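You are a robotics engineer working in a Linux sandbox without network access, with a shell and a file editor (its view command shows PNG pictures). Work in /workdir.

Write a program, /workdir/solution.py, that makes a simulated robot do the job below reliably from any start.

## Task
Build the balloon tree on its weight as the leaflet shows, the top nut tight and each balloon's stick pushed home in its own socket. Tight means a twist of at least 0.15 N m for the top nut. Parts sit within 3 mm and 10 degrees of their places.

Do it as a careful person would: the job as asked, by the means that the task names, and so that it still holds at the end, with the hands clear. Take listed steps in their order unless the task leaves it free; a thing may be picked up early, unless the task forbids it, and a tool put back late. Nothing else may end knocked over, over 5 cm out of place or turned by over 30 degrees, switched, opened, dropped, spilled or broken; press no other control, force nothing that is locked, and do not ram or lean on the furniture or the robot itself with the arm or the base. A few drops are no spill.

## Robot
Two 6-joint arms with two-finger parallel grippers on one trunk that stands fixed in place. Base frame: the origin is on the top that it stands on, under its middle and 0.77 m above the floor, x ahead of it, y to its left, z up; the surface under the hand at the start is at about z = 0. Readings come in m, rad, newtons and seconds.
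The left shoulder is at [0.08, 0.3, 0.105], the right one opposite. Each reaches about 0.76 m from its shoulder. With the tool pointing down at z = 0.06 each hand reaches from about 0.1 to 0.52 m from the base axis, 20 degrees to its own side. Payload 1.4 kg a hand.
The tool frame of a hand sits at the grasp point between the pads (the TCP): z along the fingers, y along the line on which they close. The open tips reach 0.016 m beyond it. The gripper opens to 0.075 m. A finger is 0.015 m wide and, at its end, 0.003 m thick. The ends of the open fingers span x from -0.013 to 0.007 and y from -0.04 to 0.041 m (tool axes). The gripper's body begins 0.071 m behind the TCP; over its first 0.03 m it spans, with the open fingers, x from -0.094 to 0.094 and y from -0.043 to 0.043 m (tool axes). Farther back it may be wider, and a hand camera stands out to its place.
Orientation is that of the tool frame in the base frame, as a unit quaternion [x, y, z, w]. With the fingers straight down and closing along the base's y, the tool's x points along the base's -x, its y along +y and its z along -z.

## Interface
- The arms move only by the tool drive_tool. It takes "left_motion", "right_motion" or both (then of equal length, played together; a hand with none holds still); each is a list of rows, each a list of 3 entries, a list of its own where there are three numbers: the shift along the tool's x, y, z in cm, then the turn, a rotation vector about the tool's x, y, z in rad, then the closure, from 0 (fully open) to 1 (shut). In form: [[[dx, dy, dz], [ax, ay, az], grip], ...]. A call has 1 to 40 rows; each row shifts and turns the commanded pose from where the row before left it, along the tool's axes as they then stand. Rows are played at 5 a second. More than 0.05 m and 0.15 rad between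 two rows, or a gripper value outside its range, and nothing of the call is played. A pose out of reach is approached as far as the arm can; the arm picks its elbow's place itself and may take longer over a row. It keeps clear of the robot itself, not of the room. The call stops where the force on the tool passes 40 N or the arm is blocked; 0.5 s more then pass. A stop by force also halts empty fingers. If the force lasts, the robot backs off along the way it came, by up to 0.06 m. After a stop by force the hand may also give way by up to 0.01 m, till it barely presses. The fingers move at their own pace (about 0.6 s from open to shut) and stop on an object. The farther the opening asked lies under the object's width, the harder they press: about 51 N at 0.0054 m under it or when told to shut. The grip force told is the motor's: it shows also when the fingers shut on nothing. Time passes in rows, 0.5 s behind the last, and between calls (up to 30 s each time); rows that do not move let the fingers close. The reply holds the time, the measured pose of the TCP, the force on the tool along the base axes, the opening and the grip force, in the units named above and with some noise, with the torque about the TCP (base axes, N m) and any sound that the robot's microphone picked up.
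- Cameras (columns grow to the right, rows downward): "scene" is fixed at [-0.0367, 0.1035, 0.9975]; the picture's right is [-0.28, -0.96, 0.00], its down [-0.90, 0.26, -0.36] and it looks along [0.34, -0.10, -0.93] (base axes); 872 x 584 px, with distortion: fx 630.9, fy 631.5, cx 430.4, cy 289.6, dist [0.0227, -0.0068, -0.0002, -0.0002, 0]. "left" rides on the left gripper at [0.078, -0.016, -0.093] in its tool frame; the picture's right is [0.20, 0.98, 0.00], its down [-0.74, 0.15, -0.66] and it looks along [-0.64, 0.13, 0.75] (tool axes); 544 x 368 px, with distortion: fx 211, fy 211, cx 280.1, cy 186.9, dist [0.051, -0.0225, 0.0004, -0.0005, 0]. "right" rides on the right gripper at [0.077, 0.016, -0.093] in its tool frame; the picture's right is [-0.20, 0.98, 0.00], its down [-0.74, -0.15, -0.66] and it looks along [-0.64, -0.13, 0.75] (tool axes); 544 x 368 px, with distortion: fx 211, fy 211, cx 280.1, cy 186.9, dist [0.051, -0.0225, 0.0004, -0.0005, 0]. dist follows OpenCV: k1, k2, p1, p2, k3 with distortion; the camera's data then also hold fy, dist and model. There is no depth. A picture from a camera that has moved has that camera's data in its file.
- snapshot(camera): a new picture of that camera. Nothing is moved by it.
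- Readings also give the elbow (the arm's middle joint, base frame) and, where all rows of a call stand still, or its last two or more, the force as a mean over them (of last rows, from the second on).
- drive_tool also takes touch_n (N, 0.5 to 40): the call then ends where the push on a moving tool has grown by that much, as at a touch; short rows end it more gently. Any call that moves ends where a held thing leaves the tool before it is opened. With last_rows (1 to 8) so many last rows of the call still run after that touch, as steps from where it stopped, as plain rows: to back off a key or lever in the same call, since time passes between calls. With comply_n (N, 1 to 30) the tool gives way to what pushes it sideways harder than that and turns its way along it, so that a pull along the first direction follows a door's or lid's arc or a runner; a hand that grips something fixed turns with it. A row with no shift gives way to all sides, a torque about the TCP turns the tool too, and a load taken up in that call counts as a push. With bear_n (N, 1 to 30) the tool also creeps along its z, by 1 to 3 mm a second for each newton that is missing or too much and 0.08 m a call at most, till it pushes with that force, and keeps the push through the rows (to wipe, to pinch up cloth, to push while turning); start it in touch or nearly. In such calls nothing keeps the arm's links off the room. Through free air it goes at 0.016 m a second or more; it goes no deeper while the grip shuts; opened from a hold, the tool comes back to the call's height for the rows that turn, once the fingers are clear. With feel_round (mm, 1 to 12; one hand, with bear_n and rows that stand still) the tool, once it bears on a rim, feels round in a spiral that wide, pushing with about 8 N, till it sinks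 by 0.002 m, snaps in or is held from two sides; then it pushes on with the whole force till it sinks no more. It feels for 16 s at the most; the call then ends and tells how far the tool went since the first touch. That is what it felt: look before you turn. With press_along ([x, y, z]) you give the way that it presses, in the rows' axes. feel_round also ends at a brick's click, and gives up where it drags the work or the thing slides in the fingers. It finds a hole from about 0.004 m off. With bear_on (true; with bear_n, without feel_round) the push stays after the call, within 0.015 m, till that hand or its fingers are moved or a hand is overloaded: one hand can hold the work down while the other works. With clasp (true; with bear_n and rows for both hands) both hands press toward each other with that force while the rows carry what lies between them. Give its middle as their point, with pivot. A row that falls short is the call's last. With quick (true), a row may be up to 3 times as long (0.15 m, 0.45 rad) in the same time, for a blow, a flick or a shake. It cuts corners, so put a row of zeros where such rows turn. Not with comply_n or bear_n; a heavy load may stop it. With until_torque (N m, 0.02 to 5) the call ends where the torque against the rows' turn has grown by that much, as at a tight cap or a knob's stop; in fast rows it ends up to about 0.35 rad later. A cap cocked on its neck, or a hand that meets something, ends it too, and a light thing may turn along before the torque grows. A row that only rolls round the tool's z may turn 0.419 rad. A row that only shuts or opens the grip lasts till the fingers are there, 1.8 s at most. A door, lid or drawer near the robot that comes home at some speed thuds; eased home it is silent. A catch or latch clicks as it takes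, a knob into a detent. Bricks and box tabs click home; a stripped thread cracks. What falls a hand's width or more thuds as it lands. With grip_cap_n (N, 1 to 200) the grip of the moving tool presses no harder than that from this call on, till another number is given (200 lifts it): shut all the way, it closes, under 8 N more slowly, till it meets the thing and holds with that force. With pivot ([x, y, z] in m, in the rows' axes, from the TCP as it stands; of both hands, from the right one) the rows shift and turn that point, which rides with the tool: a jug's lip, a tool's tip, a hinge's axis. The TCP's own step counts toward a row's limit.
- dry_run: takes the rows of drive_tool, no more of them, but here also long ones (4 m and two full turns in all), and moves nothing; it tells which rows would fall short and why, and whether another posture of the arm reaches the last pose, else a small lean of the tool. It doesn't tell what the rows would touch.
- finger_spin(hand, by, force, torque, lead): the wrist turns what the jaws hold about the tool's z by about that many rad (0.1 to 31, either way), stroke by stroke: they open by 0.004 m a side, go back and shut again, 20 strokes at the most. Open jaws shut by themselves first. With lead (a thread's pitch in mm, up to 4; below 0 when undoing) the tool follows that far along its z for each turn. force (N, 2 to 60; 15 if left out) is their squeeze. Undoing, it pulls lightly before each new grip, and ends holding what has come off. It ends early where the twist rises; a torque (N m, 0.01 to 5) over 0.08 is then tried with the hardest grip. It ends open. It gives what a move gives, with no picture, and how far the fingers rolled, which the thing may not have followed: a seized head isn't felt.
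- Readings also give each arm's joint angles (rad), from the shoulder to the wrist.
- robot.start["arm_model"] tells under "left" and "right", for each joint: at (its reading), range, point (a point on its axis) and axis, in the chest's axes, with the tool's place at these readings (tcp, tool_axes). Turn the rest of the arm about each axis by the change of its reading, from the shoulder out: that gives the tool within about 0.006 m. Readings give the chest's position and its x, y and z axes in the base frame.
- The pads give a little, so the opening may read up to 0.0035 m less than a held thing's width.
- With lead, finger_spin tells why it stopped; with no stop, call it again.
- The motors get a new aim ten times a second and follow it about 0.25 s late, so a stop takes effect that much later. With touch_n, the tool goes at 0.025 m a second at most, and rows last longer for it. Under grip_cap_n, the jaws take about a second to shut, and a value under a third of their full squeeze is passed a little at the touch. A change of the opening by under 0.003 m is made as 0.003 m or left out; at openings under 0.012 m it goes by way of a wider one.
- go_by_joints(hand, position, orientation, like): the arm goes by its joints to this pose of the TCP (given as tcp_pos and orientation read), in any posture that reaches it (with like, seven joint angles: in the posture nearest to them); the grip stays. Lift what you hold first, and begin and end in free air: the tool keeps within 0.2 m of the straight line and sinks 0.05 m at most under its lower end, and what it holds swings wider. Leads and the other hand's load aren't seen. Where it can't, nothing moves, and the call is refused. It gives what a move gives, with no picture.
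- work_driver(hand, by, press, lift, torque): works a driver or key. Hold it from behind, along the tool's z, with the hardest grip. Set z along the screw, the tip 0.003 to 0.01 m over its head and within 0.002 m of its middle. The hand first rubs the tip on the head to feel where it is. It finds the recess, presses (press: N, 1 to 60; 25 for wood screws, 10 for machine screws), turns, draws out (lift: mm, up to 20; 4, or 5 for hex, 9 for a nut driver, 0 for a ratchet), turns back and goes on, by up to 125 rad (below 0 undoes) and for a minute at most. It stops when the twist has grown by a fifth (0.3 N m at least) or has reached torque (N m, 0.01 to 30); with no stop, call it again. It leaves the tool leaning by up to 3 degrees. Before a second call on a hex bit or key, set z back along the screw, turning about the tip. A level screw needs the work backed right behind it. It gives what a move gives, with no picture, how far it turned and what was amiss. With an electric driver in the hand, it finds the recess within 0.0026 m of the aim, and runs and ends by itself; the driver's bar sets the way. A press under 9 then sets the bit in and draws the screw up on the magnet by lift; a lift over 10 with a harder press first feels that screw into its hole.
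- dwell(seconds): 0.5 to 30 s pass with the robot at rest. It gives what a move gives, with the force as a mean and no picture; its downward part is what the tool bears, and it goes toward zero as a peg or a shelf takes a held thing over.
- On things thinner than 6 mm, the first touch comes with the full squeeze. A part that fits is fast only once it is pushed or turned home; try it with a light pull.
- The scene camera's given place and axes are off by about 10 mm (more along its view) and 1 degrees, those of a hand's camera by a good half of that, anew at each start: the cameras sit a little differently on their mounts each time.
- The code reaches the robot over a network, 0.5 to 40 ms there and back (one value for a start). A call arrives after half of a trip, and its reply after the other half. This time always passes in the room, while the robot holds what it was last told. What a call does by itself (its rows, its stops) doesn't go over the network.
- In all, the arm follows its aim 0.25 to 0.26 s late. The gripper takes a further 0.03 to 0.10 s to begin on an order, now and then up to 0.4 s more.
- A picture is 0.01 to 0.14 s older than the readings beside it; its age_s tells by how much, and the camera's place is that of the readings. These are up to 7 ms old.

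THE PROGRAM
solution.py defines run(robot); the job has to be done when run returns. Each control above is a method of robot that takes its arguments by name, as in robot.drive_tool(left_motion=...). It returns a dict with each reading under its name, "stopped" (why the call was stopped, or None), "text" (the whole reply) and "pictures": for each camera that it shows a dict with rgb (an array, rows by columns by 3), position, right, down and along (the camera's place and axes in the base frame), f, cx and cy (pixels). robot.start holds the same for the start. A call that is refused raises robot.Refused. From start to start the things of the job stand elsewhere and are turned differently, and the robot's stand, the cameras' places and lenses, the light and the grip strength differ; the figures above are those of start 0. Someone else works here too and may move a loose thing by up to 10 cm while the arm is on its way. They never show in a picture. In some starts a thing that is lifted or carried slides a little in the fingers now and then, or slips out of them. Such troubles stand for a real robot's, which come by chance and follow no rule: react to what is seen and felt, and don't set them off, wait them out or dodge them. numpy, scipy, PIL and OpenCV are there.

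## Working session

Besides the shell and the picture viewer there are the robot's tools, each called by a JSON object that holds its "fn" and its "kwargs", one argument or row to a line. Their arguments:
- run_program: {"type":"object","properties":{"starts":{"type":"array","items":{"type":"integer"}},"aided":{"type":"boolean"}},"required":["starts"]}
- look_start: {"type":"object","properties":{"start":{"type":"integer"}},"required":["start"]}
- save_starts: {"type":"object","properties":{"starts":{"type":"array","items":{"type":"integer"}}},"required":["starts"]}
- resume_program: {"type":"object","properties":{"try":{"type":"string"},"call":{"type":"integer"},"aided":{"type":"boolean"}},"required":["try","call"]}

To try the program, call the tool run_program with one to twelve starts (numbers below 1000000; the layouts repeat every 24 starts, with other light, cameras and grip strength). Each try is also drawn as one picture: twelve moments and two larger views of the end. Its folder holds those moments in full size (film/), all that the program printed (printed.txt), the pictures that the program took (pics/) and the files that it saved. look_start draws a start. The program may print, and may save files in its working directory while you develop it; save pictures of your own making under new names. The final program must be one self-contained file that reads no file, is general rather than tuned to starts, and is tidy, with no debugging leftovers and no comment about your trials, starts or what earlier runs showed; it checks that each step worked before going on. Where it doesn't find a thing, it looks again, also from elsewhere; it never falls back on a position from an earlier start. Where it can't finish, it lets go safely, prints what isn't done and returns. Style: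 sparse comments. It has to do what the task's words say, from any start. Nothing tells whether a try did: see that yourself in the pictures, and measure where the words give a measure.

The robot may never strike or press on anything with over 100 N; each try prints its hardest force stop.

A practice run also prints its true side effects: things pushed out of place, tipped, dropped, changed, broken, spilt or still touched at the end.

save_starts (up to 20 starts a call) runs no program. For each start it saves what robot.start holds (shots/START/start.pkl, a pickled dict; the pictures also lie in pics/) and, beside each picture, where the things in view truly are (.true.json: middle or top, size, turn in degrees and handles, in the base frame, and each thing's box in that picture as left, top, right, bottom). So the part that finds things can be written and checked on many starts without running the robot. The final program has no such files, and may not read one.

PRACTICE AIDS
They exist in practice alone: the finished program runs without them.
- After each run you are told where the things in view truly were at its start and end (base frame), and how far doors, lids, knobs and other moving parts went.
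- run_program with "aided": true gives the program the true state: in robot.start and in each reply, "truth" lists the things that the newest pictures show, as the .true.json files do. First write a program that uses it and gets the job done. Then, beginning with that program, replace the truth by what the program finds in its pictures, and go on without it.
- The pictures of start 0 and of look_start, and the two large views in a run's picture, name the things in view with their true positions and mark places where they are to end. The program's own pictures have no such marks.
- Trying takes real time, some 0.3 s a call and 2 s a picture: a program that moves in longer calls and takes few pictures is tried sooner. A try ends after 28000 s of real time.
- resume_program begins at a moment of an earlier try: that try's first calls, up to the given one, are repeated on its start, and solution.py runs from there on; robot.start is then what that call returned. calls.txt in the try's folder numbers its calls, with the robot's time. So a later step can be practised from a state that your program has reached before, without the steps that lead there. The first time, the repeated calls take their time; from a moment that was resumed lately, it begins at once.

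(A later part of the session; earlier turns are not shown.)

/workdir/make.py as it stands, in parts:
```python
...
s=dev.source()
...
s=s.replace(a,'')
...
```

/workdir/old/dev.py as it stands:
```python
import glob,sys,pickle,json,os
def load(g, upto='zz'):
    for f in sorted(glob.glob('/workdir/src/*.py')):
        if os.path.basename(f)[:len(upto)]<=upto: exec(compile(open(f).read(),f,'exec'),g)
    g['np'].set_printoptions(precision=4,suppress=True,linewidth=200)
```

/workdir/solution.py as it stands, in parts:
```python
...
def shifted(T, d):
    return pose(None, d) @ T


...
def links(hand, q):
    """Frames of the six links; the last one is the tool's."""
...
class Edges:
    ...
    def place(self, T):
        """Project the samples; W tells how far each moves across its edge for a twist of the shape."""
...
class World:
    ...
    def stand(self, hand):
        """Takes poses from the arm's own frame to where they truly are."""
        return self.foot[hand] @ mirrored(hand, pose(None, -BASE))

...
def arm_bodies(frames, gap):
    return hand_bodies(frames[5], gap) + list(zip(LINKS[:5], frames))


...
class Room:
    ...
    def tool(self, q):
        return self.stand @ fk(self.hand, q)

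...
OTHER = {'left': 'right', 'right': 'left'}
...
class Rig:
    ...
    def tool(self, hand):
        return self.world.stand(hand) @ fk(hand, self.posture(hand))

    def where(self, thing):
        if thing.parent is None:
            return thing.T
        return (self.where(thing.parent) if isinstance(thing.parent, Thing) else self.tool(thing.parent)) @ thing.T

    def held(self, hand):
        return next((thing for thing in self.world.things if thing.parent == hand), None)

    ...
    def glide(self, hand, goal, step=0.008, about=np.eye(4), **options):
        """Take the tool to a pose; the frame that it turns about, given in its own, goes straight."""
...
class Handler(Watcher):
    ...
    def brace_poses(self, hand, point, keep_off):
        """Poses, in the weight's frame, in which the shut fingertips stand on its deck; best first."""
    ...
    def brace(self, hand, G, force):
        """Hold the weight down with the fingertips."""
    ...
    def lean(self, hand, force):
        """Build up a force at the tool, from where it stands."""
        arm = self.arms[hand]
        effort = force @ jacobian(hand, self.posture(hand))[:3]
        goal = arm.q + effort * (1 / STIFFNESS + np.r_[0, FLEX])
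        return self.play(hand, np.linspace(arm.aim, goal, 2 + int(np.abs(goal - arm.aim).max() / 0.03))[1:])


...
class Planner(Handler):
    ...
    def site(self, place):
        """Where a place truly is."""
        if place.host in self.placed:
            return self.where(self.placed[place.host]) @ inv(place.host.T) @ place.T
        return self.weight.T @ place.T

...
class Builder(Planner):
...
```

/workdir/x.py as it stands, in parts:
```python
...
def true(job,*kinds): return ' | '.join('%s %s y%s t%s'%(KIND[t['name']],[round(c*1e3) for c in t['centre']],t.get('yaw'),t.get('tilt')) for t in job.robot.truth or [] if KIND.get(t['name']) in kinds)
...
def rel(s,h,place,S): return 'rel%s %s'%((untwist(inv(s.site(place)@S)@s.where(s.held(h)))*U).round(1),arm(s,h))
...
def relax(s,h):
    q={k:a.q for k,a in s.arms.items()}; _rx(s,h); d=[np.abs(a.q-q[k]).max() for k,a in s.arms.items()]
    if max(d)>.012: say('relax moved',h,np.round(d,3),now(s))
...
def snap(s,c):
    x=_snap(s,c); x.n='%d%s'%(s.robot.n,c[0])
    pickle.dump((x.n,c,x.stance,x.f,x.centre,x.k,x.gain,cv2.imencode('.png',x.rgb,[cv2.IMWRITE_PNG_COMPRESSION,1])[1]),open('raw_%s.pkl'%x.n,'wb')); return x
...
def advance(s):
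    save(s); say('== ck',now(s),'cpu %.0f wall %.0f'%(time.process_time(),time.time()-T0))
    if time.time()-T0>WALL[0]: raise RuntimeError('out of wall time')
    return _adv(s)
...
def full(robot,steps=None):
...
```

```bash
cd /workdir && for f in exp4.py exp5.py e1.py e2.py e3.py; do echo "=== $f"; cat $f | cut -c1-220 | head -60; done; ls -d runs/03[0-7]* runs/043* runs/046* runs/047* runs/05[0-2]* 2>/dev/null; for r in runs/03[0-3]* runs/046* runs/047*; do echo "== $r"; head -c 1500 $r/printed.txt; done
```

```text
=== exp4.py
from x import *
class Done(Exception): pass
def feel_in(s,h,place,S,mouth):
    t=s.held(h); seat=s.site(place)@S; tip=apply(t.T,[0,0,t.shape.corners[:,2].min()])
    for off,bear,wide in (((0,0),3,6),((0,0),5,9),((.003,0),3,6),((0,.003),3,6),((-.003,0),3,6),((0,-.003),3,6),((-.006,0),4,9),((0,.006),4,9)):
        s.glide(h,seat@pose(None,[*off,mouth+.004])@inv(t.T),.004); s.servo(h,seat@pose(None,[*off,mouth+.002])@inv(t.T),tip,seat[:3,2],.0007,.016,3)
        rel=lambda:((apply(inv(seat)@s.where(t),[0,0,-PEG])-[0,0,0])*1e3).round(1)
        a=rel(); t0=s.robot.log[-1][2]['t']
        r=s.play(h,[s.arms[h].aim]*2,bear_n=bear,feel_round=wide,press_along=(-seat[:3,2]@s.tool(h)[:3,:3]).tolist())
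        print(off,bear,wide,a,'->',rel(),'dt %.1f'%(r['t']-t0),s.arms[h].force.round(),true(s,'weight'))
        s.relax(h); s.look(HANDS,[])
        s.glide(h,shifted(s.tool(h),(.004-rel()[2]/1e3)*EZ),.003)
    raise Done
def steps(job):
    Builder.feel_in=feel_in
    try: job.advance()
    except Done: pass
def run(robot): full(robot,steps)
=== exp5.py
"""full run in which the harness lets a carried part fall, to try the recovery"""
from x import *
PLAN={100:[('sleeve',1),('purple',2)],101:[('bow',1),('pink',1)],102:[('hub4',1),('star',2)],103:[('nut',2),('teal',1)],
      104:[('hub2',1),('purple',1)],105:[('sleeve',3),('teal',2)],106:[('nut',1),('pink',2)],107:[('bow',2),('star',1)],
      108:[('hub4',2),('teal',3)],109:[('hub2',2),('pink',3)]}
def run(robot):
    S=int(os.getcwd().split('start')[-1]); plan=dict(PLAN.get(S,[])); count={}; rng=np.random.default_rng(S)
    if robot.start['t']>0: plan={}
    _p=Rig.play
    def play(s,h,aims,**o):
        t=s.held(h); by=[f.name for f in traceback.extract_stack(limit=6)]
        if t and t.kind in plan and 'travel' in by and len(aims)>6:
            count[t.kind]=count.get(t.kind,0)+1
            if count[t.kind]==plan[t.kind]:
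                k=max(1,int(len(aims)*rng.uniform(.05,.9))); _p(s,h,aims[:k]); a=s.arms[h]; z=[0,0,0]
                say('** DROP',t.kind,'at',short(s.where(t)),now(s))
                s.call('drive_tool',**{h+'_motion':[[z,z,max(0,1-(a.gap+.022)/.075)]]*5}); r=s.call('drive_tool',**{h+'_motion':[[z,z,1.0]]*4})
                s.relax(h); return {**r,'stopped':'lost'}
        return _p(s,h,aims,**o)
    Rig.play=play
    TROUBLE[1]=14; WALL[0]=5000; full(robot)
=== e1.py
from ed import *
sub('k_job','''        yield 0, 1, None
        yield 0.05, 5, None
''','''        toll = 0.04 if kind in BALLOONS else 0.1
        yield 0, 1, None
        yield toll, 5, None
''')
sub('k_job','yield 0.05, 1, inv(tool) @ best','yield toll, 1, inv(tool) @ best')
sub('m_build','''        for _ in range(22):
            beside, height''','''        for step in range(22):
            beside, height''')
sub('m_build','''            stalled = rise < 0 and before - 0.001 < height < mouth + 0.002
            misses += stalled and beside < 0.0009
''','''            aimed, stalled = beside < 0.0008 + 0.00004 * step, rise < 0 and before - 0.001 < height < mouth + 0.002
            misses += stalled and aimed
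''')
sub('m_build','if stalled and (beside > 0.0009 or misses % 3 == 0):','if stalled and (not aimed or misses % 3 == 0):')
sub('m_build','rise = -0.003 if beside < 0.0009 or height','rise = -0.003 if aimed or height')
=== e2.py
from ed import *
sub('k_job','''            if not risen or stuck_in and self.arms[hand].gap > 0.002 and (self.tool(hand) - start)[2, 3] < LIFT - 0.01:
''','''            weighed_down = self.arms[hand].gap > 0.002 and (self.tool(hand) - start)[2, 3] < LIFT - 0.01
            if not risen or stuck_in and weighed_down and (slab.seen < 20 or slab.agreement < 0.3):
''')
=== e3.py
from ed import *
sub('j_watch','''        for hand in HANDS[::1 if point[1] > 0 else -1]:
            if not self.held(hand) and''','''        for hand in HANDS[::1 if point[1] > 0 else -1]:
            if norm(self.tool(OTHER[hand])[:3, 3] - point) < 0.1:
                self.stow(OTHER[hand])
            if not self.held(hand) and''')
sub('k_job','''        self.world.attach(self.held(hand), parent, self.stances())
        self.set_gap(hand, gap)''','''        self.world.attach(self.held(hand), parent, self.stances())
        self.set_gap(hand, gap, grip_cap_n=200)''')
sub('m_build','''STROKE = 1.7
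''','''SPUN = np.diag(np.square([0, 0, 0, 0.02, 0.02, 0.2]))
ASKEW = {'star': 0.1, 'purple': 0.1, 'teal': 0.25, 'pink': 0.25}
STROKE = 1.7
''')
sub('m_build','''        self.handovers = 0

    def stand_weight''','''        self.handovers, self.turned = 0, []

    def stand_weight''')
sub('m_build','''            raise Setback('the %s does not go in' % place.name)
        seat = inv''','''            raise Setback('the %s does not go in' % place.name)
        self.let_go(hand, place, S, cameras)

    def let_go(self, hand, place, S, cameras):
        thing = self.held(hand)
        seat = inv''')
sub('m_build','''        self.release(hand, grasp.width + 0.008)
        self.world.reset(thing, self.weight, seat''','''        self.release(hand, self.arms[hand].gap + 0.009)
        self.world.reset(thing, self.weight, seat''')
between('m_build','    def look_over(self):','    def set_aside(','''    def spin(self, place):
        """How far a balloon is turned about its stick, and how far of that is amiss, as either face may be in front."""
        D = inv(self.site(place)) @ self.where(self.placed[place])
        spin = np.arctan2(D[1, 0] - D[0, 1], D[0, 0] + D[1, 1])
        return spin, wrap(2 * spin) / 2

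    def twist_options(self, place, S):
        """Ways to turn a balloon in its socket to the spin S: (ease, hand, grasp, pose)."""
        thing = self.placed[place]
        at = self.where(thing)

        def turning(T, G, grasp):
            after, free = self.site(place) @ S @ inv(at) @ T @ G, grasp.width + 0.008
            return taking(T, G, grasp)[:-1] + [(after, free, 0.002), (backed(after, 0.03), free, 0.003)]

        return [(ease, hand, grasp, T) for hand in HANDS for grasp, (ease, T) in rated(
            self.room(hand, (OTHER[hand], thing)), at @ symmetries(thing.kind), grasps(thing.kind), turning).items()]

    def turn_to_front(self, place):
        """Turn a balloon in its socket to face as the leaflet shows; false if no hand can."""
        thing, (spin, amiss) = self.placed[place], self.spin(place)
        self.turned.append(place)
        for share in (1, 0.6, 0.35):
            S = pose(rz(spin - share * amiss))
            options = self.twist_options(place, S)
            if options:
                _, hand, grasp, T = max(options, key=lambda option: option[0])
                self.take(hand, thing, grasp, T, 10)
                try:
                    seat = self.site(place) @ S
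                    self.glide(hand, raised(seat, -0.001) @ inv(thing.T), 0.003, thing.T, force=-2 * seat[:3, 2])
runs/030_start21
runs/031_start21
runs/032_start21
runs/033_start0
runs/033_start1
runs/033_start2
runs/033_start21
runs/034_start21
runs/035_start21
runs/036_start0
runs/036_start2
runs/036_start3
runs/036_start4
runs/036_start5
runs/036_start9
runs/037_start0
runs/043_start60
runs/046_start207
runs/047_start204
== runs/030_start21
F0 #498 rel[ 0.3  0.5  2.3 -0.2  0.3  0. ] F[ 3.5 -2.8  4.6] M[0.1 0.  0. ] [[0.231, 0.022, 0.201]]
F0 #500 rel[ 1.   0.6 -0.8 -0.  -0.1  0. ] F[ 2.9 -2.4  5.1] M[0.2 0.  0.1] [[0.231, 0.021, 0.198]]
F2 #502 rel[ 0.8  0.2 -1.3  0.2 -0.2 -0. ] F[ 3.  -1.4  7.3] M[0.1 0.2 0.1] [[0.231, 0.022, 0.198]]
F4 #504 rel[ 0.3  0.1 -2.   0.1 -0.1  0. ] F[-0.3 -0.9  8.8] M[0.2 0.1 0. ] [[0.231, 0.022, 0.198]]
F6 #506 rel[ 0.6 -0.2 -2.7  0.1 -0.2 -0.1] F[ 0.2  0.5 10.5] M[0.2 0.2 0.1] [[0.231, 0.021, 0.198]]
F8 #508 rel[ 0.4 -0.9 -3.  -0.  -0.2 -0.1] F[ 1.3  1.4 12.8] M[ 0.2  0.2 -0. ] [[0.231, 0.021, 0.198]]
F10 #510 rel[-0.1 -1.1 -5.  -0.2 -0.  -0. ] F[ 0.4  1.4 13.7] M[ 0.1  0.2 -0. ] [[0.231, 0.021, 0.198]]
F13 #512 rel[-0.9 -2.3 -7.9 -0.5  0.2 -0. ] F[-0.6  1.  18.4] M[0.2 0.2 0.1] [[0.231, 0.022, 0.198]]
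F16 #514 rel[ -1.8  -3.7 -10.7  -0.5   0.1  -0.1] F[-0.2  0.3 20.2] M[0.1 0.3 0. ] [[0.23, 0.022, 0.198]]
F20 #516 rel[ -0.7  -4.6 -11.9  -0.8  -0.1  -0.1] F[-2.   0.3 24.6] M[0.2 0.3 0.1] [[0.23, 0.021, 0.198]]
F24 #518 rel[ -0.2  -5.5 -13.   -1.   -0.1  -0.1] F[-1.3  3.7 30.1] M[ 0.2  0.3 -0. ] [[0.231, 0.02, 0.198]]
F28 #520 rel[  0.8  -6.2 -13.9  -1.2  -0.4  -0.1] F[-2.2 -0.2 35.9] M[0.1 0.4 0.1] [[0.231, 0.02, 0.198]]
F20 #522 rel[  2.2  -4.2 -12.4  -0.8  -0.7  -0. ] F[-3.2  0.2 26.6] M[0.1 0.4 0.1] [[0.231, 0.02, 0.198]]
F10 #524 rel[ 4.6 -0.5 -7.8 -0.1 -1.4 -0.1] F[-1.6 -0.3 16.9] M[0.2 0.3 0.1] [[0.231, 0.02, 0.198]]
F0 #526 rel[ 6.8  1.9 -1.8  0.7 -1.6 -0.5] F[1.5 2.2 4.8] M== runs/031_start21
down F0 #498 rel[ 0.8  0.7 -0.8 -0.2 -0.   0.2] F[ 2.4 -3.1  5. ] [[0.231, 0.021, 0.064], [0.232, 0.021, 0.198]]
pull F0 #500 rel[ 0.5  0.3  4.3  0.1 -0.1 -0.2] F[-4.2  0.5 -5.9] [[0.231, 0.021, 0.064], [0.231, 0.022, 0.204]]
down F0 #502 rel[ 0.7  0.5 -0.9 -0.1 -0.1  0.5] F[ 4.  -0.4  5.3] [[0.231, 0.021, 0.064], [0.232, 0.022, 0.198]]
half F2 #504 rel[ 0.4  0.7 -1.4  0.1 -0.2  0. ] F[-2.5 -0.7  0.3] [[0.231, 0.021, 0.064], [0.232, 0.022, 0.198]]
push F4 #506 rel[ 0.3 -0.2 -1.7 -0.  -0.1 -0. ] F[1.6 2.2 6.4] [[0.231, 0.021, 0.064], [0.232, 0.022, 0.198]]
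off F0 #508 rel[ 0.8  0.3 -1.   0.1 -0.2 -0.1] F[-1.4  1.  -2.1] [[0.231, 0.021, 0.064], [0.232, 0.022, 0.198]]
pull F0 #510 rel[ 0.6 -0.1  3.7  0.1 -0.3 -0. ] F[-3.7  2.4 -6.2] [[0.231, 0.021, 0.064], [0.231, 0.022, 0.203]]
down F0 #512 rel[ 0.8  0.4 -0.9  0.3 -0.2  0. ] F[ 4.9 -0.8  5.6] [[0.231, 0.021, 0.064], [0.232, 0.022, 0.198]]
half F4 #514 rel[ 0.2  0.2 -1.8  0.1 -0.1  0.1] F[-1.7 -0.9  3.8] [[0.231, 0.021, 0.064], [0.232, 0.022, 0.198]]
push F8 #516 rel[-0.1 -0.5 -2.5 -0.1  0.   0.1] F[-1.9  1.1 10.4] [[0.231, 0.021, 0.064], [0.232, 0.022, 0.198]]
off F0 #518 rel[ 0.7  0.6 -1.1  0.2 -0.2 -0. ] F[-3.2  1.7 -4.5] [[0.231, 0.021, 0.064], [0.232, 0.022, 0.198]]
pull F0 #520 rel[ 0.4  0.2  4.5  0.1 -0.1 -0. ] F[-3.7  1.3 -5.6] [[0.231, 0.021, 0.064], [0.231, 0.022, 0.204]]
down F0 #522 rel[ 0.8  0.3 -0.9  0.2 -0.2 -0. ] F[ 4.3 -2.3  5.4] [[0.231, 0.021, 0.064], [0.232, 0.022, 0.198]]
half F6 #524 rel[-0.1  0.1 -2.2  0. == runs/032_start21
pull F0 #531 rel[ 3.3  0.5  2.9 -0.1 -0.3 -0.7] F[-2.6 -1.9 -4.9] [[0.232, 0.021, 0.064], [0.231, 0.02, 0.202]]
more F0 #533 rel[ 2.6  0.2  9.8 -0.2 -0.3 -0.3] F[-3.1 -0.9 -6.5] [[0.232, 0.021, 0.064], [0.232, 0.021, 0.209]]
back F0 #535 rel[ 1.4 -0.1 -0.7  0.2 -0.3 -0.4] F[ 3.3 -2.1  4.6] [[0.232, 0.021, 0.064], [0.231, 0.022, 0.198]]
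[[0.232, 0.021, 0.064], [0.233, 0.021, 0.198]]
   rel  [ 1.8  0.1 -0.8  0.1 -0.6 -0.1]
checkpoint star call 539 t None
== runs/033_start0
  File "/workdir/x.py", line 96, in advance
    save(s); say('== ck',now(s),'cpu %.0f'%time.process_time()); return _adv(s)
    ~~~~^^^
  File "/workdir/x.py", line 18, in save
    if r.log: open('ck.txt','a').write('%s %d %.3f %s\n'%(tag,r.n,r.log[-1][2]['t'],key(r.log[-1][2])))
                                                                  ~~~~~~~~~~~~^^^^^
KeyError: 't'

Traceback (most recent call last):
  File "/workdir/x.py", line 112, in full
    job.build(); job.stand_down()
    ~~~~~~~~~^^
  File "/workdir/sol.py", line 2570, in build
    self.advance()
    ~~~~~~~~~~~~^^
  File "/workdir/x.py", line 96, in advance
    save(s); say('== ck',now(s),'cpu %.0f'%time.process_time()); return _adv(s)
    ~~~~^^^
  File "/workdir/x.py", line 18, in save
    if r.log: open('ck.txt','a').write('%s %d %.3f %s\n'%(tag,r.n,r.log[-1][2]['t'],key(r.log[-1][2])))
                                                                  ~~~~~~~~~~~~^^^^^
KeyError: 't'

During handling of the above exception, another exception occurred:

Traceback (most recent call last):
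  File "/workdir/exp3.py", line 2, in run
    def run(robot): full(robot)
                    ~~~~^^^^^^^
  File "/workdir/x.py", line 116, in full
    if job: save(job,'crash')
            ~~~~^^^^^^^^^^^^^
== runs/033_start1
  File "/workdir/x.py", line 96, in advance
    save(s); say('== ck',now(s),'cpu %.0f'%time.process_time()); return _adv(s)
    ~~~~^^^
  File "/workdir/x.py", line 18, in save
    if r.log: open('ck.txt','a').write('%s %d %.3f %s\n'%(tag,r.n,r.log[-1][2]['t'],key(r.log[-1][2])))
                                                                  ~~~~~~~~~~~~^^^^^
KeyError: 't'

Traceback (most recent call last):
  File "/workdir/x.py", line 112, in full
    job.build(); job.stand_down()
    ~~~~~~~~~^^
  File "/workdir/sol.py", line 2570, in build
    self.advance()
    ~~~~~~~~~~~~^^
  File "/workdir/x.py", line 96, in advance
    save(s); say('== ck',now(s),'cpu %.0f'%time.process_time()); return _adv(s)
    ~~~~^^^
  File "/workdir/x.py", line 18, in save
    if r.log: open('ck.txt','a').write('%s %d %.3f %s\n'%(tag,r.n,r.log[-1][2]['t'],key(r.log[-1][2])))
                                                                  ~~~~~~~~~~~~^^^^^
KeyError: 't'

During handling of the above exception, another exception occurred:

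Traceback (most recent call last):
  File "/workdir/exp3.py", line 2, in run
    def run(robot): full(robot)
                    ~~~~^^^^^^^
  File "/workdir/x.py", line 116, in full
    if job: save(job,'crash')
            ~~~~^^^^^^^^^^^^^
== runs/033_start2
  File "/workdir/x.py", line 96, in advance
    save(s); say('== ck',now(s),'cpu %.0f'%time.process_time()); return _adv(s)
    ~~~~^^^
  File "/workdir/x.py", line 18, in save
    if r.log: open('ck.txt','a').write('%s %d %.3f %s\n'%(tag,r.n,r.log[-1][2]['t'],key(r.log[-1][2])))
                                                                  ~~~~~~~~~~~~^^^^^
KeyError: 't'

Traceback (most recent call last):
  File "/workdir/x.py", line 112, in full
    job.build(); job.stand_down()
    ~~~~~~~~~^^
  File "/workdir/sol.py", line 2570, in build
    self.advance()
    ~~~~~~~~~~~~^^
  File "/workdir/x.py", line 96, in advance
    save(s); say('== ck',now(s),'cpu %.0f'%time.process_time()); return _adv(s)
    ~~~~^^^
  File "/workdir/x.py", line 18, in save
    if r.log: open('ck.txt','a').write('%s %d %.3f %s\n'%(tag,r.n,r.log[-1][2]['t'],key(r.log[-1][2])))
                                                                  ~~~~~~~~~~~~^^^^^
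KeyError: 't'

During handling of the above exception, another exception occurred:

Traceback (most recent call last):
  File "/workdir/exp3.py", line 2, in run
    def run(robot): full(robot)
                    ~~~~^^^^^^^
  File "/workdir/x.py", line 116, in full
    if job: save(job,'crash')
            ~~~~^^^^^^^^^^^^^
== runs/033_start21
  File "/workdir/x.py", line 96, in advance
    save(s); say('== ck',now(s),'cpu %.0f'%time.process_time()); return _adv(s)
    ~~~~^^^
  File "/workdir/x.py", line 18, in save
    if r.log: open('ck.txt','a').write('%s %d %.3f %s\n'%(tag,r.n,r.log[-1][2]['t'],key(r.log[-1][2])))
                                                                  ~~~~~~~~~~~~^^^^^
KeyError: 't'

Traceback (most recent call last):
  File "/workdir/x.py", line 112, in full
    job.build(); job.stand_down()
    ~~~~~~~~~^^
  File "/workdir/sol.py", line 2570, in build
    self.advance()
    ~~~~~~~~~~~~^^
  File "/workdir/x.py", line 96, in advance
    save(s); say('== ck',now(s),'cpu %.0f'%time.process_time()); return _adv(s)
    ~~~~^^^
  File "/workdir/x.py", line 18, in save
    if r.log: open('ck.txt','a').write('%s %d %.3f %s\n'%(tag,r.n,r.log[-1][2]['t'],key(r.log[-1][2])))
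                                                                  ~~~~~~~~~~~~^^^^^
KeyError: 't'

During handling of the above exception, another exception occurred:

Traceback (most recent call last):
  File "/workdir/exp3.py", line 2, in run
    def run(robot): full(robot)
                    ~~~~^^^^^^^
  File "/workdir/x.py", line 116, in full
    if job: save(job,'crash')
            ~~~~^^^^^^^^^^^^^
== runs/046_start207
t: 160.3
left_tcp_pos: [0.2428, -0.027, 0.1258]
left_orientation: [-0.022, 0.948, -0.018, 0.318]
left_ft_force: [0.7, -1.1, -1.1]
left_wrist_torque: [-0.04, 0.04, -0.08]
left_finger_gap: 0.0258
left_grip_force: 0.0
left_joint angles: [1.22, 0.19, 0.0, 1.653, 1.023, 2.166, 1.182]
left_elbow: [0.0841, 0.234, 0.364]
right_tcp_pos: [0.4707, -0.0722, 0.0768]
right_orientation: [0.482, 0.848, -0.063, 0.209]
right_ft_force: [-10.5, -7.5, -3.5]
right_wrist_torque: [0.12, 0.01, 0.05]
right_finger_gap: 0.0134
right_grip_force: 0.1
right_joint angles: [0.569, 0.723, 0.0, 1.025, 1.304, 2.004, 1.583]
right_elbow: [0.2241, -0.195, 0.3029]
right hand out of reach, approached as far as the arm can: row 28 (row 28: the arm would meet the other arm; short by 0.004 m and 0.017 rad)
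right joints allow a turn about the tool's z of: [0.349, 0.0]
chest position: [-0.0, -0.0002, 0.1049]
chest axes: [[1.0, 0.0, 0.0], [0.0, 1.0, 0.0], [0.0, 0.0, 1.0]]
== runs/047_start204
t: 559.2
left_tcp_pos: [0.3943, -0.0539, 0.1367]
left_orientation: [0.713, 0.441, -0.474, 0.269]
left_ft_force: [-8.2, 2.4, -2.3]
left_wrist_torque: [0.11, -0.03, 0.04]
left_finger_gap: 0.0138
left_grip_force: 0.0
left_joint angles: [0.534, 0.799, 0.0, 0.897, 1.372, 0.419, -1.452]
left_elbow: [0.2401, 0.1928, 0.289]
right_tcp_pos: [0.2893, -0.0316, 0.1486]
right_orientation: [0.964, -0.254, 0.085, -0.001]
right_ft_force: [-1.6, -5.6, -3.3]
right_wrist_torque: [0.02, -0.04, 0.04]
right_finger_gap: 0.0356
right_grip_force: 0.1
right_joint angles: [1.066, 0.246, 0.0, 1.492, 1.36, 1.737, -1.566]
right_elbow: [0.1009, -0.226, 0.3612]
right hand out of reach, approached as far as the arm can: row 2 (row 2: the arm would meet the other arm; short by 0.01 m and 0.0 rad)
right joints allow a turn about the tool's z of: [0.0, -0.349]
chest position: [-0.0003, 0.0, 0.1048]
chest axes: [[1.0, 0.0, 0.0], [0.0, 1.0, 0.0], [0.0, 0.0, 1.0]]
```

```bash
cd /workdir && grep -n -B1 "^put " runs/053_start230/log.txt | grep -v '^--' | cut -c1-140 | tail -16; grep -n "def glide" -A26 solution.py; grep -n "def brace_poses" -A42 solution.py; grep -n "def lean" -A16 solution.py
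```

```text
458-choose (<top nut>) (nut) ((False 0 14) (False 0.001 40)) -> (<top nut> nut left held/a38/z0 None None) #379 t563 
459:put left <top nut> #379 t563
676-choose (<star> <right purple heart> <left purple heart>) (purple) ((False 0 14) (False 0.001 40)) -> (<right purple heart> purple left h
677:put left <right purple heart> #537 t868
768-choose (<star> <left purple heart>) (purple) ((False 0 14) (False 0.001 40)) -> (<left purple heart> purple right held/a49/z0 None None)
769:put right <left purple heart> #607 t961
888-choose (<star>) (star) ((False 0 14) (False 0.001 40)) -> (<star> star left held/a-77/z0 None None) #697 t1087 
889:put left <star> #697 t1087
965-choose (<right teal balloon> <left teal balloon> <left pink heart> <right pink heart>) (pink) ((False 0 14) (False 0.001 40)) -> (<right
966:put right <right pink heart> #757 t1177
1058-choose (<right teal balloon> <left teal balloon> <left pink heart>) (teal) ((False 0 14) (False 0.001 40)) -> (<right teal balloon> tea
1059:put left <right teal balloon> #829 t1264
1160-choose (<left teal balloon> <left pink heart>) (pink) ((False 0 14) (False 0.001 40)) -> (<left pink heart> pink right held/a36/z0 None
1161:put right <left pink heart> #910 t1368
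1283-choose (<left teal balloon>) (teal) ((False 0 14) (False 0.001 40)) -> (<left teal balloon> teal left held/a36/z0 None None) #1005 t150
1284:put left <left teal balloon> #1005 t1500
1735:    def glide(self, hand, goal, step=0.008, about=np.eye(4), **options):
1736-        """Take the tool to a pose; the frame that it turns about, given in its own, goes straight."""
1737-        start = self.tool(hand)
1738-        change = untwist(inv(start) @ goal)
1739-        n = int(max(norm(change[:3]) / step, norm(change[3:]) / (8 * step))) + 1
1740-        path, margin = self.room(hand).solve(np.array([blend(start @ about, goal @ about, k / n) for k in range(1, n + 1)]) @ inv(about))
1741-        if margin.min() < -0.05:
1742-            raise Setback('the %s arm cannot reach there' % hand)
1743-        return self.follow(hand, path, **options)
1744-
1745-    def servo(self, hand, goal, point=np.zeros(3), axis=EZ, within=0.0006, lever=0.02, tries=5, along=0.35, strain=0.007):
1746-        """Bring a point of the tool to where the goal has it. Joints move in jerks, so only those that help are moved."""
1747-        arm = self.arms[hand]
1748-        weigh = np.zeros((6, 6))
1749-        weigh[:3, :3], weigh[3:, 3:] = np.eye(3) - (1 - along) * np.outer(axis, axis), lever * np.eye(3)
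1750-        choices = np.array(np.unravel_index(np.arange(1, 64), [2] * 6)).T
1751-        for attempt in range(tries + 1):
1752-            if abs(arm.aim - arm.q)[5] > 0.045:
1753-                self.relax(hand)
1754-            T = self.tool(hand)
1755-            miss = weigh @ np.r_[apply(goal, point) - apply(T, point), rlog(goal[:3, :3] @ T[:3, :3].T)]
1756-            if norm(miss) < within or attempt == tries:
1757-                return norm(miss)
1758-            J = jacobian(hand, self.posture(hand))
1759-            J[:3] += np.cross(J[3:].T, T[:3, :3] @ point).T
1760-            jerk = JERK * np.hypot(norm(J[:3].T - 0.65 * np.outer(axis @ J[:3], axis)), lever)
1761-            J = weigh @ J
2468:    def brace_poses(self, hand, point, keep_off):
2469-        """Poses, in the weight's frame, in which the shut fingertips stand on its deck; best first."""
2470-        n, W = 12000, self.weight.T
2471-        R = attitudes_of_tool(hand, W[:3, 3], n)
2472-        R = R[R[:, 2, 2] < -0.5]
2473-        spots = apply(W, np.c_[RNG.uniform(-1, 1, (len(R), 2)) * [0.056, 0.061], np.full(len(R), DECK)])
2474-        tools = pose(R, spots - R @ TIP)[norm(spots - W[:3, 3]) > 0.055]
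2475-        room = self.room(hand, (OTHER[hand],), gap=0)
2476-        room.bodies += keep_off
2477-        ease = ease_of(room, [(shifted(tools, 0.012 * EZ), 0, 0.006), (shifted(backed(tools, 0.03), 0.012 * EZ), 0, 0.01)])
2478-        x, y, z = apply(inv(tools @ self.world.mount[hand]), point[None])[:, 0].T
2479-        worth = ease + 0.1 * ((np.abs(x) < z) & (y > -0.75 * z) & (y < 0.2 * z)) - 0.4 * tools[:, 2, 2]
2480-        order = np.flatnonzero(ease > 0)
2481-        return inv(W) @ tools[order[np.argsort(-worth[order])]]
2482-
2483-    def brace(self, hand, G, force):
2484-        """Hold the weight down with the fingertips."""
2485-        self.set_free_gap(hand, 0.003)
2486-        self.reach(hand, shifted(backed(self.weight.T @ G, 0.03), 0.012 * EZ))
2487-        self.look([hand])
2488-        self.glide(hand, shifted(self.weight.T @ G, 0.012 * EZ))
2489-        self.glide(hand, self.weight.T @ G, 0.003)
2490-        self.lean(hand, -force * EZ)
2491-
2492-    def lean(self, hand, force):
2493-        """Build up a force at the tool, from where it stands."""
2494-        arm = self.arms[hand]
2495-        effort = force @ jacobian(hand, self.posture(hand))[:3]
2496-        goal = arm.q + effort * (1 / STIFFNESS + np.r_[0, FLEX])
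2497-        return self.play(hand, np.linspace(arm.aim, goal, 2 + int(np.abs(goal - arm.aim).max() / 0.03))[1:])
2498-
2499-
2500-# ---------------------------------------------------------------- deciding what to do next
2501-
2502-NUT_GRIP = 0.145
2503-EFFORTS = (False, 0, 14), (False, 0.001, 40), (True, 0, 14), (True, 0.002, 40)
2504-
2505-
2506-def eases(options):
2507-    return {grasp: ease for grasp, (ease, _) in options.items()}
2508-
2509-
2510-def over_nut(hand, W, rolls, tilt=0.0):
2492:    def lean(self, hand, force):
2493-        """Build up a force at the tool, from where it stands."""
2494-        arm = self.arms[hand]
2495-        effort = force @ jacobian(hand, self.posture(hand))[:3]
2496-        goal = arm.q + effort * (1 / STIFFNESS + np.r_[0, FLEX])
2497-        return self.play(hand, np.linspace(arm.aim, goal, 2 + int(np.abs(goal - arm.aim).max() / 0.03))[1:])
2498-
2499-
2500-# ---------------------------------------------------------------- deciding what to do next
2501-
2502-NUT_GRIP = 0.145
2503-EFFORTS = (False, 0, 14), (False, 0.001, 40), (True, 0, 14), (True, 0.002, 40)
2504-
2505-
2506-def eases(options):
2507-    return {grasp: ease for grasp, (ease, _) in options.items()}
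2508-
```

```bash
cd /workdir && cat > exp6.py <<'E'
"""firm push and light pull on a balloon in a hub socket"""
from x import *
class Done(Exception): pass
def let_go(s,h,place,S,cameras):
    t=s.held(h); o=OTHER[h]
    def tell(tag):
        s.snap(h); s.snap(o)
        print(tag,rel(s,h,place,S),true(s,t.kind,'weight',place.host.kind).replace(', ',','))
    tell('seated')
    room=s.room(h); keep=list(arm_bodies(room.stand@links(h,s.arms[h].q),.04))
    W=s.weight.T; axis=(s.site(place)@S)[:3,2]
    Gs=s.brace_poses(o,s.where(t)[:3,3],keep)
    for G in Gs[:5]:
        try: s.brace(o,G,20); break
        except Setback as e: print('brace:',e)
    for F in (6,12,18,24):
        s.lean(h,-F*axis); tell('push%d'%F)
    s.lean(h,0*axis); s.relax(h); tell('off')
    s.glide(h,shifted(s.tool(h),.008*axis),.002); tell('pull')
    raise Done
def steps(job):
    Builder.let_go=let_go
    try: job.advance()
    except Done: pass
def run(robot): full(robot,steps)
E
printf "import sys; sys.path.insert(0,'/workdir')\nfrom exp6 import run\n" > solution.py; cat solution.py
```

```text
import sys; sys.path.insert(0,'/workdir')
from exp6 import run
```

{"fn": "resume_program", "kwargs": {
  "try": "053_start230",
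  "call": 537,
  "aided": true
}}

```text
start 230: the program ran to its end; ended at 928 s after 49 calls; force stops 0; side effects: wj weight is still touched; wj balloon5 is still touched; picture: runs/055_start230/film.png
truly, at the start (base frame, m): balloon weight middle [0.256, -0.021, 0.064], turned 106.0 degrees; pegged bow middle [0.255, -0.328, 0.02], turned 36.0 degrees; spacer sleeve middle [0.305, -0.263, 0.03], turned -90.0 degrees; four-socket hub middle [0.38, -0.181, 0.032], turned -90.0 degrees; spacer sleeve middle [0.391, -0.118, 0.012], turned -7.0 degrees; two-socket hub middle [0.294, -0.181, 0.031], turned -90.0 degrees; pink heart balloon middle [0.27, 0.317, 0.073], turned -91.0 degrees; pink heart balloon middle [0.343, 0.174, 0.073], turned -90.0 degrees; teal round balloon middle [0.182, 0.66, 0.014], turned 11.0 degrees; teal round balloon middle [0.425, -0.055, 0.012], turned -167.0 degrees; purple heart balloon middle [0.199, 0.175, 0.073], turned -90.0 degrees; purple heart balloon middle [0.342, 0.284, 0.073], turned -90.0 degrees; gold star balloon middle [0.419, 0.318, 0.07], turned -87.0 degrees; top nut middle [0.225, -0.181, 0.035], turned -90.0 degrees; balloon block middle [0.309, 0.246, 0.011], turned -90.0 degrees; hub board middle [0.305, -0.218, 0.009], turned -90.0 degrees
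truly, at the end (base frame, m): balloon weight middle [0.189, 0.02, 0.064], turned 18.0 degrees; pegged bow middle [0.203, -0.026, 0.042], turned 88.0 degrees; spacer sleeve middle [0.189, 0.02, 0.046], turned -49.0 degrees; four-socket hub middle [0.189, 0.02, 0.072], turned 16.0 degrees; spacer sleeve middle [0.189, 0.019, 0.087], turned 11.0 degrees; two-socket hub middle [0.189, 0.02, 0.111], turned -165.0 degrees; pink heart balloon middle [0.274, 0.318, 0.073], turned -90.0 degrees; pink heart balloon middle [0.344, 0.176, 0.073], turned -90.0 degrees; teal round balloon middle [0.182, 0.66, 0.014], turned 11.0 degrees; teal round balloon middle [0.425, -0.055, 0.012], turned -167.0 degrees; purple heart balloon middle [0.2, 0.175, 0.073], turned -90.0 degrees; purple heart balloon middle [0.248, 0.036, 0.17], turned 13.0 degrees; gold star balloon middle [0.42, 0.318, 0.07], turned -87.0 degrees; top nut middle [0.189, 0.02, 0.134], turned 177.0 degrees; hub board middle [0.305, -0.218, 0.009], turned -90.0 degrees; balloon block middle [0.31, 0.246, 0.011], turned -90.0 degrees
seated rel[-0.4  0.9  0.6  0.6  0.6 -0.3] gap4.4 F[ 2 -3  2] weight [189,20,64] y18.0 t0 | hub2 [189,20,111] y-165.0 t0 | purple [200,175,73] y-90.0 t3 | purple [245,35,164] y13.0 t32
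push6 rel[ 0.1  0.7 -0.4  0.5  0.3 -0.2] gap4.4 F[3 0 6] weight [189,20,64] y18.0 t0 | hub2 [189,20,111] y-165.0 t0 | purple [200,175,73] y-90.0 t3 | purple [245,35,164] y13.0 t32
push12 rel[ 0.8  0.2 -1.4  0.3  0.1 -0.2] gap4.4 F[ 6  0 11] weight [189,20,64] y18.0 t0 | hub2 [189,20,111] y-165.0 t0 | purple [200,175,73] y-90.0 t3 | purple [245,35,164] y13.0 t32
push18 rel[ 1.4 -0.3 -2.5  0.1 -0.1 -0.1] gap4.4 F[ 8  1 17] weight [189,20,64] y18.0 t0 | hub2 [189,20,111] y-165.0 t0 | purple [200,175,73] y-90.0 t3 | purple [245,35,163] y13.0 t32
push24 rel[ 2.1 -1.4 -4.2 -0.2 -0.4 -0.1] gap4.4 F[12  3 22] weight [189,20,64] y18.0 t0 | hub2 [189,20,111] y-165.0 t0 | purple [200,175,73] y-90.0 t3 | purple [245,35,163] y13.0 t32
off rel[ 0.1  1.1  0.   0.5  0.6 -0.4] gap4.4 F[0 0 1] weight [189,20,64] y18.0 t0 | hub2 [189,20,111] y-165.0 t0 | purple [200,175,73] y-90.0 t3 | purple [245,35,164] y13.0 t32
pull rel[-0.2  1.2  8.   0.4  0.7 -0.4] gap4.4 F[-2  4 -5] weight [189,20,64] y18.0 t0 | hub2 [189,20,111] y-165.0 t0 | purple [200,175,73] y-90.0 t3 | purple [248,36,170] y13.0 t32
undone ['star', 'right purple heart', 'left purple heart', 'right teal balloon', 'left teal balloon', 'left pink heart', 'right pink heart'] #586 t928 cpu 9 rss 265
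```

```bash
cd /workdir && cp final_v2.py solution.py && cmp solution.py runs/054_start300/solution.py && echo "identical to the tested version" && python -c "import ast;ast.parse(open('solution.py').read());print('parses')" && grep -n -i "debug\|pickle\|/workdir\|truth\|imwrite\|trial" solution.py; grep -n "print(" solution.py; for r in runs/054_*; do echo "$r: $(tr '\n' ';' < $r/printed.txt)"; done
```

```text
identical to the tested version
parses
1017:        trial = pose(R, old[:, :3, 3] + (old[:, :3, :3] - R) @ heart + x[:, :3])
1018:        tried = colour_score(shape, trial, shots, supports).reshape(-1, 24)
1020:        Ts[better] = trial[np.arange(len(Ts)) * 24 + tried.argmax(1)][better]
3103:                print('Setback:', trouble)
3116:                print('Setback:', trouble)
3127:        print('Setback:', trouble)
3131:    print('Not done: %s.' % ', '.join(job.undone()) if job.undone() else 'The balloon tree is built.')
runs/054_start300: Setback: the right arm was held up;Setback: the purple has slid in the fingers;The balloon tree is built.;
runs/054_start301: Setback: the weight is not where it was;Setback: the fingers did not shut on the teal;The balloon tree is built.;
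runs/054_start302: The balloon tree is built.;
runs/054_start303: Setback: the right arm was held up;Setback: the fingers did not shut on the purple;The balloon tree is built.;
runs/054_start304: The balloon tree is built.;
runs/054_start305: The balloon tree is built.;
runs/054_start306: The balloon tree is built.;
runs/054_start307: Setback: the upper sleeve cannot be found;Setback: the hub2 is not in the fingers as it was;Setback: the weight is not where it was;Setback: the weight is not where it was;Setback: the purple has slid in the fingers;Setback: the purple is not where it was;The balloon tree is built.;
runs/054_start308: The balloon tree is built.;
runs/054_start309: The balloon tree is built.;
runs/054_start310: The balloon tree is built.;
runs/054_start311: The balloon tree is built.;
```

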